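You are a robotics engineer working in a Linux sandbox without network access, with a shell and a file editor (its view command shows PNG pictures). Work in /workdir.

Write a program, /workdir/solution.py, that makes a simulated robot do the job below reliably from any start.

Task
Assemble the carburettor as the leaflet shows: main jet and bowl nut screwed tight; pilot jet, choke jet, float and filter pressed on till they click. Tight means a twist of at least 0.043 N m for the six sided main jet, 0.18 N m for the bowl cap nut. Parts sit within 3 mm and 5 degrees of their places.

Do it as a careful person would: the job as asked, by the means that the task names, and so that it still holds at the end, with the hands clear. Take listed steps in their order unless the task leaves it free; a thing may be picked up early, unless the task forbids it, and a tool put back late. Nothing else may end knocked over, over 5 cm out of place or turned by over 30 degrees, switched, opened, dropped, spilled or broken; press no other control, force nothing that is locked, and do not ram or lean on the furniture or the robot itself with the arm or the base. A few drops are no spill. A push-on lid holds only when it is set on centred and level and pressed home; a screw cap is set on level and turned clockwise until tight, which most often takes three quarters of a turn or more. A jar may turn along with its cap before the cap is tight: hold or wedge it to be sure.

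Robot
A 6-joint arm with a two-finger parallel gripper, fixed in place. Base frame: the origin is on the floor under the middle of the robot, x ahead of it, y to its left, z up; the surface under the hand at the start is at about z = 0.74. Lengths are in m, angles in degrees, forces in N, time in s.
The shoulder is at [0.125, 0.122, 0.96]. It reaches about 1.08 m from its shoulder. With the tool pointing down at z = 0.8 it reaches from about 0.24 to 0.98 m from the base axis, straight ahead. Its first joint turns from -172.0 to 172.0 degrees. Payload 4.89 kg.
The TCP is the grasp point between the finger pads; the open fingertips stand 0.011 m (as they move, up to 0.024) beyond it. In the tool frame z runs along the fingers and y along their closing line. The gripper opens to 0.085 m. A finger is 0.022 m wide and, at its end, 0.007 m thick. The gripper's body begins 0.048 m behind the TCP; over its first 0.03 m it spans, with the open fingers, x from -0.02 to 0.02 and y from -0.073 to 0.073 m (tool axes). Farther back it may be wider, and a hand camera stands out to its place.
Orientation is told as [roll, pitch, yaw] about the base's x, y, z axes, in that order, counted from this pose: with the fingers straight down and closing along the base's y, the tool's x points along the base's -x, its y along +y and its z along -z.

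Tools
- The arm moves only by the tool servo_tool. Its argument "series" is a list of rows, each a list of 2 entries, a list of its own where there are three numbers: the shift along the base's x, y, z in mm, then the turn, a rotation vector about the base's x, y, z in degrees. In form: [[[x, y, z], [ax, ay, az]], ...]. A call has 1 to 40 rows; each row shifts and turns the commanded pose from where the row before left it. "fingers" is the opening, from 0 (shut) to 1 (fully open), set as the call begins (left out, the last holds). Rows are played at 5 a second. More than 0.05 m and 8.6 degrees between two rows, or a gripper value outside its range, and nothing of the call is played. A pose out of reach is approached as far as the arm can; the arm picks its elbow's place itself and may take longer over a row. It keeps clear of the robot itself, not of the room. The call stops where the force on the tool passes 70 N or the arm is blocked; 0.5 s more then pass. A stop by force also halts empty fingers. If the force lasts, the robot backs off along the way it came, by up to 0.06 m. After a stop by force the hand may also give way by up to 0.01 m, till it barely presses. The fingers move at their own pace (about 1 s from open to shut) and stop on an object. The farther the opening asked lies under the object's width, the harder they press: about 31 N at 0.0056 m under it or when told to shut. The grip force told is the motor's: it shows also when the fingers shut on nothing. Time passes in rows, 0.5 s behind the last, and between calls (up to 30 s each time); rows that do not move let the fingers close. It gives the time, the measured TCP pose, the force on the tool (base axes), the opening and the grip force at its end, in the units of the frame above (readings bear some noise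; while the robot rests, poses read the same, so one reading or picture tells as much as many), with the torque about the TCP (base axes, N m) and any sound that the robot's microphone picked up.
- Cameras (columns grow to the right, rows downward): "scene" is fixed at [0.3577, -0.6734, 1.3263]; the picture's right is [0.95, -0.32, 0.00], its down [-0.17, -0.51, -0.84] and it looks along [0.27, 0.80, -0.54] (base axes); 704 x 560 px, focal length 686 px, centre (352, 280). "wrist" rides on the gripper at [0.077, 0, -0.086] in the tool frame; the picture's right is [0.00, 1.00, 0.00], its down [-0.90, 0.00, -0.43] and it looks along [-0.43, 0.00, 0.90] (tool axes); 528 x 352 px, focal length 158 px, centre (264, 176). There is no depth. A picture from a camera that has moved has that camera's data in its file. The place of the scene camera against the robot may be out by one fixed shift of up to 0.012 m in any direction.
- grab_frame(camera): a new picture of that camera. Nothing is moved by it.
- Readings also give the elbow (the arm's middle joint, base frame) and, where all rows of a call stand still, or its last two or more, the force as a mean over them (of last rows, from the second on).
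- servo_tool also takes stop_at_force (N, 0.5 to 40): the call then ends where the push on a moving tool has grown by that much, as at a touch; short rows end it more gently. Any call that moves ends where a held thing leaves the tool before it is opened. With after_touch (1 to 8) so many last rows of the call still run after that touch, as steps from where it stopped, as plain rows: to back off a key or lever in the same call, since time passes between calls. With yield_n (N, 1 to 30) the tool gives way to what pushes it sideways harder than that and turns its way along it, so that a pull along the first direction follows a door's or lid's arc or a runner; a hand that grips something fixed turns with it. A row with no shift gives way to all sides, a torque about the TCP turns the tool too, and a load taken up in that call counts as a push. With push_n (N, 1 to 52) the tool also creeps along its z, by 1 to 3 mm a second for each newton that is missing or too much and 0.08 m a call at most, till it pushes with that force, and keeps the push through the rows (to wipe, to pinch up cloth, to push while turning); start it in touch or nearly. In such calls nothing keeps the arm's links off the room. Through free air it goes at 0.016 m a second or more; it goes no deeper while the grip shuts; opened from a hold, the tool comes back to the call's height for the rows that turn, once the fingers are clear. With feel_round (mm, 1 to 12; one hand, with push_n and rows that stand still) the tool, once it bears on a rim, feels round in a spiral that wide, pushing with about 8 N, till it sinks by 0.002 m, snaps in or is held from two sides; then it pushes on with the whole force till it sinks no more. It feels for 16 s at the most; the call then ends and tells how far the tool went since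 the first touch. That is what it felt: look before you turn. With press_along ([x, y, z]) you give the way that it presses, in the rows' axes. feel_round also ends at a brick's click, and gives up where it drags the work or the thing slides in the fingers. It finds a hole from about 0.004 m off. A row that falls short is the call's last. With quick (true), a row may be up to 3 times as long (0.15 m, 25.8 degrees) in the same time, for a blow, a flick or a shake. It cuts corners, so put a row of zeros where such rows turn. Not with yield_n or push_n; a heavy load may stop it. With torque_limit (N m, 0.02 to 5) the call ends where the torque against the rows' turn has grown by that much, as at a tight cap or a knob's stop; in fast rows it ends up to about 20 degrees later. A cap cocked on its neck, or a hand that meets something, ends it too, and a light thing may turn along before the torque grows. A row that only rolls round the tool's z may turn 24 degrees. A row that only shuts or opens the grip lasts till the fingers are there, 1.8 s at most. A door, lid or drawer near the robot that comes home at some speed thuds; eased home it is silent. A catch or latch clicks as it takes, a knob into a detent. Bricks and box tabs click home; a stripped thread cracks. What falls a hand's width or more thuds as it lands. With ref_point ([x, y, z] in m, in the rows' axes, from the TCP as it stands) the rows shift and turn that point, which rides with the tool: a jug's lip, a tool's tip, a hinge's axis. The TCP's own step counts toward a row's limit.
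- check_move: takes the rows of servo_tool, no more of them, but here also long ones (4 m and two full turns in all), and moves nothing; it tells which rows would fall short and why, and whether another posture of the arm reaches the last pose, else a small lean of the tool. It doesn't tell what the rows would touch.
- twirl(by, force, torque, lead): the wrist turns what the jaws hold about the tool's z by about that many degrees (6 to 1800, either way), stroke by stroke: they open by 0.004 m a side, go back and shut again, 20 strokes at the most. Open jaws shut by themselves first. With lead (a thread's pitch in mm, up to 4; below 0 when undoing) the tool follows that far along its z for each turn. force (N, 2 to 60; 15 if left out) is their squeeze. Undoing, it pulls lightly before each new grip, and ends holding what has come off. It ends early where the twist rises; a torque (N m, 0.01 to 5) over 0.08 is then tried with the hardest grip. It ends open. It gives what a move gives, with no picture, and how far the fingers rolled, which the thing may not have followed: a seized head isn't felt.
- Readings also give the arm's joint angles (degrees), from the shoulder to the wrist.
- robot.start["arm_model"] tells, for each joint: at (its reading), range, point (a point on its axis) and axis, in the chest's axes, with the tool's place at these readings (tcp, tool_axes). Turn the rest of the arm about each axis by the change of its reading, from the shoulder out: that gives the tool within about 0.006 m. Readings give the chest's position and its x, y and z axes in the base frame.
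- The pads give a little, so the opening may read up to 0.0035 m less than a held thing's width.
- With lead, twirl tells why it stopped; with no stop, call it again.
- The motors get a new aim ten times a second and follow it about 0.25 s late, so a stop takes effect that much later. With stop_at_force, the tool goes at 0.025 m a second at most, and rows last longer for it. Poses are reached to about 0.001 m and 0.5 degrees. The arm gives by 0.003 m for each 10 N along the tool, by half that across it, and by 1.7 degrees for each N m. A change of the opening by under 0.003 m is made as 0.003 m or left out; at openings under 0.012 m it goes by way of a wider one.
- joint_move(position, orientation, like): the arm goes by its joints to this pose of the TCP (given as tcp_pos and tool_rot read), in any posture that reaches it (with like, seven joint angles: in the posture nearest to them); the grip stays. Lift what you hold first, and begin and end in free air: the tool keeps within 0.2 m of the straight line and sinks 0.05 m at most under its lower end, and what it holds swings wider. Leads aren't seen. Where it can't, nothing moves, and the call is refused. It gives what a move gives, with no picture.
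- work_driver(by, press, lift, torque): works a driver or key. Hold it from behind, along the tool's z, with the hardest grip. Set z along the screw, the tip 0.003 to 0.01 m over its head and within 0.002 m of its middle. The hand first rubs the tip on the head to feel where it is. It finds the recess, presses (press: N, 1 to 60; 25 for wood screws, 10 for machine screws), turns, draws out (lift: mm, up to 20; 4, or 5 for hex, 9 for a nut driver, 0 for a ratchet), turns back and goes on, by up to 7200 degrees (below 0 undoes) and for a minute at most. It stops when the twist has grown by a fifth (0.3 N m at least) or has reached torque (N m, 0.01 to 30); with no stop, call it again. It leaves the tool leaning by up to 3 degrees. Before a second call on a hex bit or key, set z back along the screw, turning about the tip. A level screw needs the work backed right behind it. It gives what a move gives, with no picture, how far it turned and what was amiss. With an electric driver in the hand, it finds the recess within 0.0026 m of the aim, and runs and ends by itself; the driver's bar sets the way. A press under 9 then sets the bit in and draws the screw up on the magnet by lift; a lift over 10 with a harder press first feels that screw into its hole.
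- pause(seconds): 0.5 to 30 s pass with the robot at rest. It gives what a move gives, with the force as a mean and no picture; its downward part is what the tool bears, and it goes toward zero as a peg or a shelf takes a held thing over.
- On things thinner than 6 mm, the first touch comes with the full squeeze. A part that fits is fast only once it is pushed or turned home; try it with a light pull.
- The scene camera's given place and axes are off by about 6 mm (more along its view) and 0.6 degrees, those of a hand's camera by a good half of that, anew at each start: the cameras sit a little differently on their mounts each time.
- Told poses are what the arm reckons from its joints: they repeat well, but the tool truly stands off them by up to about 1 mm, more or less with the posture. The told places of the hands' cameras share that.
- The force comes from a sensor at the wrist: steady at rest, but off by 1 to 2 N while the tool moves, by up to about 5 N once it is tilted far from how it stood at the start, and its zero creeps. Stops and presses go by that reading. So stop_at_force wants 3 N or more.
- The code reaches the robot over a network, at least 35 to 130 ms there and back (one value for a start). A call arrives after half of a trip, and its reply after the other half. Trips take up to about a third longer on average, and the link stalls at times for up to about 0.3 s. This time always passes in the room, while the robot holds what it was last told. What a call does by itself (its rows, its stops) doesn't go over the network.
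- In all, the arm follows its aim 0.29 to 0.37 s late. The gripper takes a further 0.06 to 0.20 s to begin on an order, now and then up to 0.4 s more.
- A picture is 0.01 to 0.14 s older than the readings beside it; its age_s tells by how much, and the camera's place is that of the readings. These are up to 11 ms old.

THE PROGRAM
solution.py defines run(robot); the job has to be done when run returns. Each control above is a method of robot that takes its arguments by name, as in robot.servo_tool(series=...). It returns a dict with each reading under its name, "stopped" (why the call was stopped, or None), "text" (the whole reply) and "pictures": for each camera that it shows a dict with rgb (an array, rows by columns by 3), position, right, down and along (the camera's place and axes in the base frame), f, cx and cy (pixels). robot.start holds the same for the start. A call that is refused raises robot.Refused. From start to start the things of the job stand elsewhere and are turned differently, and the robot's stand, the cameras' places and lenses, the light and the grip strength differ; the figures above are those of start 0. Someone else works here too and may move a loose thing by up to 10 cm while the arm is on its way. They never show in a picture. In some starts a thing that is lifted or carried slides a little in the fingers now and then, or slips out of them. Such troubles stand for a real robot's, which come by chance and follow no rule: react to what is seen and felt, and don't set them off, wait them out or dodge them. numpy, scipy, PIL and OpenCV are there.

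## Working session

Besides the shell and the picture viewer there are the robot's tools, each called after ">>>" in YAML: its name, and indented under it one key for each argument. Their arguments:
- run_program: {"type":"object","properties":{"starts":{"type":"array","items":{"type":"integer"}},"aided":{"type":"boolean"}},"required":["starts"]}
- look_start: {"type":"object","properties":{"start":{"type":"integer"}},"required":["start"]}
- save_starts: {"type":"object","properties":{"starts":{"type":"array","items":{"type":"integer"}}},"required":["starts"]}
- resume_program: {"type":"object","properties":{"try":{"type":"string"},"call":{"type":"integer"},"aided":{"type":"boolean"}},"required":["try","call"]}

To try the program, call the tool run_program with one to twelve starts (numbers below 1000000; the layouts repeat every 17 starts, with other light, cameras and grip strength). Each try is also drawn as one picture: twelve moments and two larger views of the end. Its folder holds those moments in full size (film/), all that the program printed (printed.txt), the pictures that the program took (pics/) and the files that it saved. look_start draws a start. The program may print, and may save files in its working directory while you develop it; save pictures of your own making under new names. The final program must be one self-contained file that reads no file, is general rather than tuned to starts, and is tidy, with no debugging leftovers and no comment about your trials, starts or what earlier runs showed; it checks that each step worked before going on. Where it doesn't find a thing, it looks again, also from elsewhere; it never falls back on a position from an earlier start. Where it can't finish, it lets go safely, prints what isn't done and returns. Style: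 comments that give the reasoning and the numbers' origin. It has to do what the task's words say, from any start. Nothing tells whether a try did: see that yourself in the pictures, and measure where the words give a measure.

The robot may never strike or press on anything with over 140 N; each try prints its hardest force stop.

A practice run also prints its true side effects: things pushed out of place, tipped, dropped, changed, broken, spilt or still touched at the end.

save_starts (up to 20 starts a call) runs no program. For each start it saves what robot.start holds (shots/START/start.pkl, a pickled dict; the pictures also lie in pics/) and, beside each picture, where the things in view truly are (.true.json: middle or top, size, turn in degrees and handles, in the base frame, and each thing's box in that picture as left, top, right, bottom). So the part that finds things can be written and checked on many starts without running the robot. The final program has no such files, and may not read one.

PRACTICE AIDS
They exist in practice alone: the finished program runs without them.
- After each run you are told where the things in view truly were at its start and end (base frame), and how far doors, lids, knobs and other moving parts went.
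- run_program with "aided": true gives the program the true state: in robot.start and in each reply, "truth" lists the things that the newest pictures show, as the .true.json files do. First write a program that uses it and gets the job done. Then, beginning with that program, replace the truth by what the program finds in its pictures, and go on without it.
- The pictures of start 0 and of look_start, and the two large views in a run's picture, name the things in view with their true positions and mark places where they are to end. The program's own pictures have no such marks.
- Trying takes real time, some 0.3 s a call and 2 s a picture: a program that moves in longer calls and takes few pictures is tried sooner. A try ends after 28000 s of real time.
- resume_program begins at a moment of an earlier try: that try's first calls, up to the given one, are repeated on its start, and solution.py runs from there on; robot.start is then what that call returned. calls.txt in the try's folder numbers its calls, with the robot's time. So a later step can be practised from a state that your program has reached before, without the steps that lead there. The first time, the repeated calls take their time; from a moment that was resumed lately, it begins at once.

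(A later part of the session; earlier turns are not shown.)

```bash
cd /workdir && ls && ls src dev && wc -l src/*.py
```

```text
build.sh
dev
final.sh
pics
runs
shots
solution.py
src
start0
v
dev:
base0.py
bench.py
body.pkl
body2.pkl
c1.py
cal.pkl
callof.sh
cands.pkl
crop.py
dbg.py
drop.py
drop2.py
e1.py
e10.py
e11.py
e2.py
e3.py
e4.py
e5.py
e6.py
e7.py
e8.py
e9.py
feel.py
fitlib.py
gather.py
hov.py
juggle.py
lg.sh
lib.py
m1.py
m2.py
m3.py
m4.py
m5.py
mont.py
onbody.py
one.py
parts.pkl
resume.txt
sh.py
sh.sh
slides.py
stock0.pkl
stock1.pkl
stock10.pkl
stock11.pkl
stock12.pkl
stock13.pkl
stock14.pkl
stock15.pkl
stock16.pkl
stock2.pkl
stock3.pkl
stock4.pkl
stock5.pkl
stock6.pkl
stock7.pkl
stock8.pkl
stock9.pkl
sub.py
t1.py
t10.py
t11.py
t12.py
t13.py
t14.py
t15.py
t16.py
t17.py
t18.py
t19.py
t2.py
t20.py
t21.py
t22.py
t23.py
t24.py
t25.py
t26.py
t27.py
t28.py
t29.py
t3.py
t30.py
t31.py
t32.py
t4.py
t40.py
t41.py
t42.py
t43.py
t44.py
t45.py
t46.py
t47.py
t5.py
t50.py
t51.py
t52.py
t53.py
t54.py
t55.py
t56.py
t6.py
t7.py
t8.py
t9.py
util.py
x0.py
x1.py
x2.py
x3.py

src:
a_geom.py
b_models.py
c_arm.py
d_hand.py
e_vision.py
f_find.py
g_world.py
h_plan.py
i_job.py
j_dev.py
   179 src/a_geom.py
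    88 src/b_models.py
   161 src/c_arm.py
    94 src/d_hand.py
   332 src/e_vision.py
   281 src/f_find.py
   331 src/g_world.py
   254 src/h_plan.py
   425 src/i_job.py
    53 src/j_dev.py
  2198 total
```

```bash
cd /workdir && cat src/i_job.py
```

```text
# ---------------------------------------------------------------------------
# The job.
# ---------------------------------------------------------------------------

TOUCH = 4.0    # N; the least push that stands clear of the force sensor's errors
PATIENCE = 12  # mishaps that one part may have; a search of the whole bench in vain counts as five

# First opening beyond the part's width, step (mm) and the squeeze that is enough (N): the gasket is
# a frail frame, and a hard squeeze flips the washer on edge.
LIGHT_GRIPS = {'gasket': (0.5, 0.25, 1.5), 'washer': (-1.5, 0.7, 6)}

# The opening at which both fingertips come down on a part that has a hole in its middle.
SPANS = {'gasket': 54, 'bowl': 40, 'washer': 17}

SLIM = ('choke jet', 'pilot jet', 'needle', 'tube', 'filter')

# Offsets (mm) at which a part is offered to its seat, till it goes in.
# They lie along and across the pads; a part can slide along them, but not across.
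OFFSETS = sorted(((u, v) for u in np.arange(-3, 3.1) for v in (-1, 0, 1)), key=lambda o: o[0] ** 2 + 3 * o[1] ** 2)[:11]


class Job:
    def __init__(self, robot):
        self.arm = Arm(robot)
        self.world = World(self.arm)
        self.held = None       # (name, tool pose in the part's frame, width)
        self.last_seen = None  # where the part in work left the fingers
        self.way_out = None    # where the hand came from, while it is down at a part
        self.views = None      # pictures that have just shown where it is
        self.seated = None     # its seat, once it is let go or has slipped out there
        self.homes = {}        # where the thin parts were set out
        self.clicks = 0        # how many were heard before its turn

    # -- Handling ------------------------------------------------------------

    def carry(self, goal):
        name, G, _ = self.held
        self.world.travel(goal, apply(inv(G), SHAPES[name].corners))
        self.check_grip()

    def check_grip(self):
        if self.arm.reply['grasp_force'] < 0.6 or self.arm.width < self.held[2] - 3:
            raise Slipped('it slipped out of the fingers')

    def close_on(self, name, width):
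        """Shuts the fingers: hard on what bears it, step by step on the two thin parts."""
        arm = self.arm
        if name not in LIGHT_GRIPS:
            arm.grip(0)
        else:
            # The squeeze grows by 6 N a millimetre. The fingers ignore steps under 3 mm,
            # so each trial begins from a wider opening.
            first, step, force = LIGHT_GRIPS[name]
            for opening in np.arange(width + first, width - 5, -step):
                arm.grip(width + 6)
                if arm.grip(opening)['grasp_force'] >= force:
                    break
        log('grip', name, arm.width, arm.reply['grasp_force'])  # DEV

    def pick(self, name, views, G, width, pose, opening, aside=(0, 0), square=True):
        """With `square`, the part has to be as wide in the fingers as the grasp says."""
        arm, world, shape = self.arm, self.world, SHAPES[name]
        arm.opening = opening
        world.failed.append(pose @ G)  # till it has worked
        world.travel(shift(*aside, CLEAR) @ pose @ G)
        # A last look, as someone may have moved the part meanwhile.
        view, others = world.look(), world.others(name)
        score = likeness([view], shape, pose, others)
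        log('last look', name, score, world.told(name))  # DEV
        if score is not None and score < 0.15:
            raise Trouble('it was moved')
        pose = refine(views + [view], shape, pose, (1, 1, 0, 0, 0, 2), (1, 0, 0), others)
        T = pose @ G
        # Where the pads come within 2 mm of what the part lies on, they feel for it: that tells
        # the part's height better than the pictures do.
        spare = apply(T, box(*hand_boxes(opening)[0, :6]))[:, 2].min() - underside(name, pose)
        feel = -1 < spare < 2
        self.way_out = shift(*aside, CLEAR) @ T
        arm.settle(self.way_out)
        if not arm.move(raised(T, 6), step=5, stop_at_force=TOUCH):
            arm.settle(raised(T, 6))
            touched = arm.lower(T[2, 3] - feel * (spare + 3), TOUCH, 1.5)
            if feel and touched and abs(arm.pose[2, 3] - T[2, 3] + spare) < 2:
                log('felt', arm.pose[2, 3] - T[2, 3] + spare)  # DEV
                pose = raised(pose, arm.pose[2, 3] - T[2, 3] + spare)
        log('at part', inv(G) @ inv(pose) @ arm.pose, arm.reply['stopped'])  # DEV
        if arm.pose[2, 3] - T[2, 3] > 2:
            raise Trouble('the fingers met something above it')
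        world.origins.setdefault(name, world.foot(name))
        self.close_on(name, width)
        if arm.reply['grasp_force'] < 1.5 or arm.width < 3 or square and abs(arm.width - width) > 1 + 0.12 * width:
            world.misses.append(world.foot(name))
            arm.grip(opening)
            raise Trouble('the fingers did not close on it')
        # The fingers centre and square the part, but leave it where it was along the pads.
        slide = (inv(arm.pose) @ pose @ G)[:3, 3]
        self.held = name, G @ shift(-slide[0], 0, -slide[2]), arm.width
        del world.poses[name]
        arm.aim = arm.pose
        arm.move(raised(arm.aim, 6), self.way_out, step=8)
        self.way_out = None
        self.check_grip()
        world.failed.pop()
        world.look(); log('lifted', world.told(name, arm.pose @ inv(self.held[1])))  # DEV

    def let_go(self, spare):
        self.arm.grip(min(self.held[2] + spare, FULL_OPENING))
        self.held = None
        self.arm.move(raised(self.arm.aim, 25), step=10)

    def lay_down(self, pose):
        name, G, _ = self.held
        T = pose @ G
        self.carry(raised(T, CLEAR))
        self.arm.lower(T[2, 3] + 8, TOUCH, 5) or self.arm.lower(T[2, 3] - 4, 3, 1.5)
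        log('laid', name, self.arm.pose[2, 3] - T[2, 3])  # DEV
        self.let_go(8)
        self.world.poses[name] = pose
        self.world.used.append(self.world.foot(name))

    def places(self, name, G, width, near, rests):
        """Poses on free bench in which a part that is held so can be laid, the roomiest first."""
        room = self.world.room(name)
        # The thin parts are best laid back on their ribs.
        if name in self.homes:
            yield from (way[1] for way in ways_to_pick(name, self.homes[name], G, width, room)[:1] if way[0] > 1)
        for spot, (rest, period) in product(self.world.free_spots(name, near), rests):
            for yaw in range(0, max(period, 1), 30):
                ways = ways_to_pick(name, shift(*spot) @ turn(z=yaw) @ rest, G, width, room)
                if ways and ways[0][0] > 2.5:
                    yield ways[0][1]

    def detour(self, planner, pose, plan):
        """A way to pick the part up, and a place to lay it from which it is easier to take."""
        first = None
        for k, (pick, rest) in enumerate(planner.moves(pose)[:60]):
            for place in islice(self.places(planner.name, *pick[:2], pose[:3, 3], [rest]), 24):
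                if planner.eases(place, plan[0] + 0.7 if plan else 0):
                    return pick, place
                first = first or (pick, place)
            if first and k > 8:
                break
        # With no way to take it as it lies, any move is worth a try.
        return None if plan else first

    def push_out(self, name, T, way):
        """Pushes a part that no grasp reaches along with one finger."""
        arm, world = self.arm, self.world
        world.failed.append(T)
        arm.opening = FULL_OPENING
        world.travel(raised(T, 20))
        arm.settle(raised(T, 12))
        arm.lower(T[2, 3] - 1, TOUCH, 1.5)
        log('nudge down', name, inv(T) @ arm.pose, arm.reply['stopped'])  # DEV
        if arm.pose[2, 3] < T[2, 3] + 3:
            arm.move(shift(*way) @ arm.aim, step=1.5, stop_at_force=8)
            world.poses[name] = shift(*way) @ world.poses[name]
        log('drawn', name, inv(T) @ arm.pose, arm.force, arm.reply['stopped'])  # DEV
        arm.move(raised(arm.aim, 25), step=10)

    def take(self, name):
        """Picks the part up so that it can go to its seat, laying it elsewhere first if need be.

        Returns the seat's pose in the body's frame, and the height over it at which to let go.
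        """
        world = self.world
        for _ in range(6):
            views = self.views or world.locate(name, self.last_seen)
            self.views, self.last_seen, pose = None, None, world.poses[name]
            if name in SET_OUT_AT and underside(name, pose) > world.table + SET_OUT_AT[name][0] - 2:
                self.homes.setdefault(name, pose)
            planner = Planner(name, world.body, world.room(name))
            plan = planner.direct(pose)
            log('plan', name, inv(world.body) @ pose, plan and (round(plan[0], 1), plan[1]), world.told(name))  # DEV
            detour = self.detour(planner, pose, plan) if plan is None or plan[0] < Planner.EASY else None
            if detour:
                log('detour', detour[1])  # DEV
                self.pick(name, views, *detour[0], square=False)
                self.lay_down(detour[1])
            elif plan:
                _, _, pick, seat, height = plan
                self.pick(name, views, *pick)
                return inv(world.body) @ seat, height
            elif nudge := planner.nudge(pose):
                self.push_out(name, *nudge)
            else:
                world.misses.append(world.foot(name))
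                break
        raise Trouble('the hand has no room to take it')

    # -- Fitting -------------------------------------------------------------

    def offer(self, name, seat, height):
        """Brings the held part into its seat, as deep as it goes under a light push."""
        arm, world, fit = self.arm, self.world, FITS[name]
        G = self.held[1]
        self.carry(raised(world.body @ seat @ G, fit.entry + 6))
        # The arm's told poses are off by up to 1 mm, with its posture: so the body is seen anew from here.
        view, part = world.look(), arm.pose @ inv(G)
        body = refine([view], SHAPES['body'], world.body, (1, 1, 0.3, 0, 0, 0.2), (1, 0, 0),
                      world.others('body') + [(SHAPES[name], part)])
        log('hover', name, 'body', inv(world.body) @ body, world.told(name, part))  # DEV
        T, clear = body @ seat @ G, fit.entry + 3
        for u, v in OFFSETS:
            aside = np.cross(u * T[:3, 1], (0, 0, 1)) + v * T[:3, 1]
            arm.point(shift(*aside + (0, 0, clear)) @ T, inv(G)[:3, 3])
            log('aimed', inv(body @ seat) @ arm.pose @ inv(G))  # DEV
            arm.lower(T[2, 3] + height - 0.5, fit.push, 1.2)
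            self.check_grip()
            depth = arm.pose[2, 3] - T[2, 3]
            log('offer', name, u, v, inv(body @ seat) @ arm.pose @ inv(G), arm.force, arm.reply['stopped'])  # DEV
            # After a push on the rim, a slim part may have swung aside in the fingers and passed outside.
            if depth < fit.inside and ((u, v) == (0, 0) or name not in SLIM):
                return body @ seat
            # A part that has slid down in the fingers seems to stand too high, though it's in its seat.
            if name in SLIM + ('main jet', 'float') and depth < fit.entry + 3:
                if self.hemmed_in(body[:3, 0] if name == 'float' else T[:3, 1]):
                    return body @ seat
            if not fit.inside < depth < fit.entry + 3:
                break
            clear = max(clear, depth + 3)
            arm.move(raised(arm.aim, clear - depth), step=8)
        raise Trouble('it does not go into its place')

    def hemmed_in(self, way):
        """Whether the held part, lifted off what it stands on, meets a wall within 2.5 mm on both sides."""
        start = self.arm.aim
        lifted = raised(start, 1)
        self.arm.move(lifted)
        walled = all(self.arm.move(shift(*side * way) @ lifted, step=0.7, rest=2, stop_at_force=3) for side in (2.5, -2.5))
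        self.arm.move(lifted, *[start] * walled, rest=2)
        log('hemmed', walled)  # DEV
        return walled

    def push_till_click(self, lowest):
        """Pushes straight down, harder each time: a push fit takes 6 to 30 N."""
        for force in (18, 26, 34):
            if self.arm.clicks == self.clicks:
                self.arm.lower(lowest - force / 3 - 2, force, 1)
                log('push', force, self.arm.pose[2, 3] - lowest, self.arm.clicks - self.clicks)  # DEV
        if self.arm.clicks == self.clicks:
            raise Missing('it did not click')

    def feel_top(self, name, seat):
        """Touches the part's top with the fingertips. Returns how much higher it stands than it should."""
        arm, room = self.arm, self.world.room(name)
        top, span = SHAPES[name].corners[:, 2].max(), SPANS.get(name, 0)
        T = max((seat @ grasps(span, top, along=along, spin=spin)[0][0]
                 for along in (0, -5, 5) for spin in range(90, 450, 180 if name == 'gasket' else 15)),
                key=lambda T: min(room.from_above(T, span, -1), 2) - 0.1 * norm((T - seat)[:2, 3])
                - 0.003 * abs(arm.posture(T)[1] - arm.posture(arm.aim)[1]))
        self.world.travel(raised(T, FITS[name].entry + 15))
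        arm.grip(span)
        if not arm.lower(T[2, 3] + 8, TOUCH, 5):
            arm.settle(raised(T, 8))
            arm.lower(T[2, 3] - 4, TOUCH, 1.5)
        off = arm.pose[2, 3] - T[2, 3]
        log('feel', name, off, arm.reply['stopped'])  # DEV
        if not -2.5 < off < FITS[name].entry:
            raise Missing('it is not felt in its place')
        return off

    def screw(self, name, seat):
        """Turns the part clockwise by its flats till the twist has twice in a row reached its mark."""
        arm, room = self.arm, self.world.room(name)
        flats, tips, start, squeeze, torque, lead = THREADS[name]
        if self.held is None:
            self.feel_top(name, seat)
            arm.move(raised(arm.aim, 15), step=8)
            T = max((raised(seat @ S @ grasps(flats, tips, spin=90)[0][0], start) for S in turns(60)),
                    key=lambda T: min(room(T, flats + 8), 1) - 0.01 * abs(arm.posture(T)[1] + 30))
            arm.opening = flats + 8
            self.world.travel(raised(T, 20))
            arm.settle(raised(T, 10))
            if arm.lower(T[2, 3], TOUCH, 2):
                raise Trouble('the fingers do not fit round it')
        self.held, tight = None, 0
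        # Both threads are about three turns long.
        for _ in range(5):
            reply = arm.read(arm.robot.twirl(by=480, force=squeeze, torque=torque, lead=lead))
            arm.aim, arm.opening = arm.pose, arm.width
            log('twirl', name, (inv(seat) @ arm.pose)[:3, 3] - (0, 0, fingertip(flats) + tips), reply.get('fingers rolled'), reply['stopped'])  # DEV
            stopped = 'rose to the torque' in (reply['stopped'] or '')
            tight = tight + 1 if stopped and (tight == 0 or reply['fingers rolled'] < 30) else int(stopped)
            if tight == 2:
                break
        arm.move(raised(arm.aim, 25), step=10)
        if tight < 2:
            raise Trouble('it does not come tight')

    def inspect(self, name, seat):
        """Looks whether the part lies in its seat. If it lies askew, it is to be taken from there."""
        world, shape = self.world, SHAPES[name]
        world.poses[name] = seat
        views, others = world.look_at(apply(seat, shape.middle), (150, 185, 230)), world.others(name)
        del world.poses[name]
        poses = [refine(views, shape, raised(seat, z), (2, 2, 2, 4, 4, 3 * (name in SAME_AFTER)), (3, 2, 1, 0), others)
                 for z in (0, 2.5, 5)]
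        score, pose = world.weigh(name, [(likeness(views, shape, T, others) or 0, T) for T in poses], others)[0]
        if views and score < 0.3:
            free = leaning(views, name, [pose, raised(seat, 12)], world.table, others)
            free_score, free = world.weigh(name, [free], others)[0]
            log('  free', score, free_score, inv(seat) @ free)  # DEV
            if free_score > max(score + 0.06, 0.42):
                score, pose = free_score, free
        off = norm(apply(pose, shape.corners) - apply(seat, shape.corners)).max()
        log('inspect', name, score, inv(seat) @ pose, off, world.told(name, seat), world.told(name, pose))  # DEV
        if score < 0.25:
            raise Missing('it is not seen in its place')
        askew = off > 2
        # The pictures tell a height only to about 2.5 mm: in doubt, the fingertips decide.
        if DEV.get('feel') and not askew and name in SPANS: self.feel_top(name, seat); self.arm.move(raised(self.arm.aim, 25), step=10)  # DEV
        if askew and off < 6 and name in SPANS:
            askew = self.feel_top(name, seat) > 1.3
            self.arm.move(raised(self.arm.aim, 25), step=10)
        # A float that has fallen into its forks is taken up again, to be pushed home in the grasp.
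        if askew or name == 'float':
            world.poses[name], self.views = pose, views
            raise Missing('it lies askew')

    def secure(self, name, seat):
        """Presses or screws home a part that stands in its seat, and checks that it is there."""
        if name in ('float', 'gasket', 'bowl', 'washer'):
            return self.inspect(name, seat)
        if name in THREADS:
            self.screw(name, seat)
        off = self.feel_top(name, seat)
        if name in ('choke jet', 'pilot jet', 'filter'):
            self.push_till_click(self.arm.pose[2, 3] - off)
        elif off > 1.5:
            self.arm.lower(self.arm.pose[2, 3] - off, 10, 1.2)
            raise Trouble(f'it stood {off:.1f} mm too high')
        self.arm.move(raised(self.arm.aim, 25), step=10)

    def install(self, name):
        if self.seated is None:
            seat = self.offer(name, *self.take(name))
            # These two may tip under a fingertip, so they are pushed home in the grasp.
            if name in ('float', 'filter'):
                self.push_till_click((seat @ self.held[1])[2, 3])
            # An upright hand stays round the nut, but lets it settle level on its thread.
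            if name == 'nut' and self.held[1][2, 2] < -0.99:
                self.arm.grip(self.held[2] + 5)
            else:
                self.let_go(5)
            self.seated = seat
        if name not in ('float', 'filter') or self.arm.clicks == self.clicks:
            self.secure(name, self.seated)
        log('done', name)  # DEV
        self.world.poses[name] = self.seated
        self.world.fitted.add(name)

    def recover(self, name, trouble):
        """Gets the hand empty and clear after a mishap."""
        arm, seat = self.arm, self.world.body @ FITS[name].seat
        arm.aim = arm.pose
        if isinstance(trouble, Missing):
            self.seated, self.last_seen = None, self.world.body[:3, 3]
        # One that has been in the hand and shows nowhere may sit in its seat after all.
        if isinstance(trouble, Lost) and name in self.world.origins:
            self.seated = seat
        if self.held and not isinstance(trouble, Slipped):
            with suppress(Slipped):
                self.put_aside()
        if self.held:
            G = self.held[1]
            self.last_seen, self.held = self.world.foot(name, arm.pose @ inv(G)), None
            self.world.look(); log('SLIP', name, inv(self.world.body) @ arm.pose @ inv(G), self.world.told(name, arm.pose @ inv(G)))  # DEV
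            # Over its seat, a part often falls right into it: so that is tried first.
            if norm((self.last_seen - seat[:3, 3])[:2]) < SHAPES[name].radius + 10:
                self.seated = seat
        # The robot may tell of the same slip once more as the hand moves off.
        with suppress(Slipped):
            arm.move(raised(arm.aim, 30) if self.way_out is None else self.way_out, step=10)
        self.way_out = None

    def put_aside(self):
        """Lays the held part on free bench or, with no way there, on what is under it."""
        arm, (name, G, width) = self.arm, self.held
        arm.move(raised(arm.aim, 20), step=8)
        for place in islice(self.places(name, G, width, arm.pose[:3, 3], RESTS[name]), 0, 20, 5):
            try:
                return self.lay_down(place)
            except Slipped:
                raise
            except Trouble:
                arm.move(raised(arm.aim, 20), step=8)
        arm.lower(self.world.table, TOUCH, 5)
        self.last_seen = self.world.foot(name, arm.pose @ inv(G))
        self.let_go(8)

    def assemble(self):
        """Fits the parts in their order. Later ones cover earlier ones, so it ends at one that won't go in."""
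        self.world.survey()
        log('survey', {n: self.world.foot(n)[:2].round().tolist() for n in self.world.poses})  # DEV
        for name in PARTS:
            self.views = self.last_seen = self.seated = None
            self.world.misses, self.world.failed, self.world.leniency = [], [], 0.0
            self.clicks, patience = self.arm.clicks, PATIENCE
            while name not in self.world.fitted and patience > 0:
                try:
                    self.install(name)
                except (Trouble, self.arm.robot.Refused) as trouble:
                    print(f'{name}: {trouble}')
                    log('TROUBLE', name, trouble)  # DEV
                    patience -= 5 if isinstance(trouble, Lost) else 1
                    self.recover(name, trouble)
            if name not in self.world.fitted:
                if DEV.get('go on'): log('GIVEN UP', name); continue  # DEV
                return


def run(robot):
    job = Job(robot)
    DEV['job'] = job  # DEV
    try:
        job.assemble()
    except (Trouble, robot.Refused) as trouble:
        print(trouble)
    with suppress(Trouble, robot.Refused):
        job.arm.move(raised(job.arm.aim, 80), step=20)
    left = [name for name in PARTS if name not in job.world.fitted]
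    print('Not fitted: ' + ', '.join(left) if left else 'The carburettor is assembled.')
```

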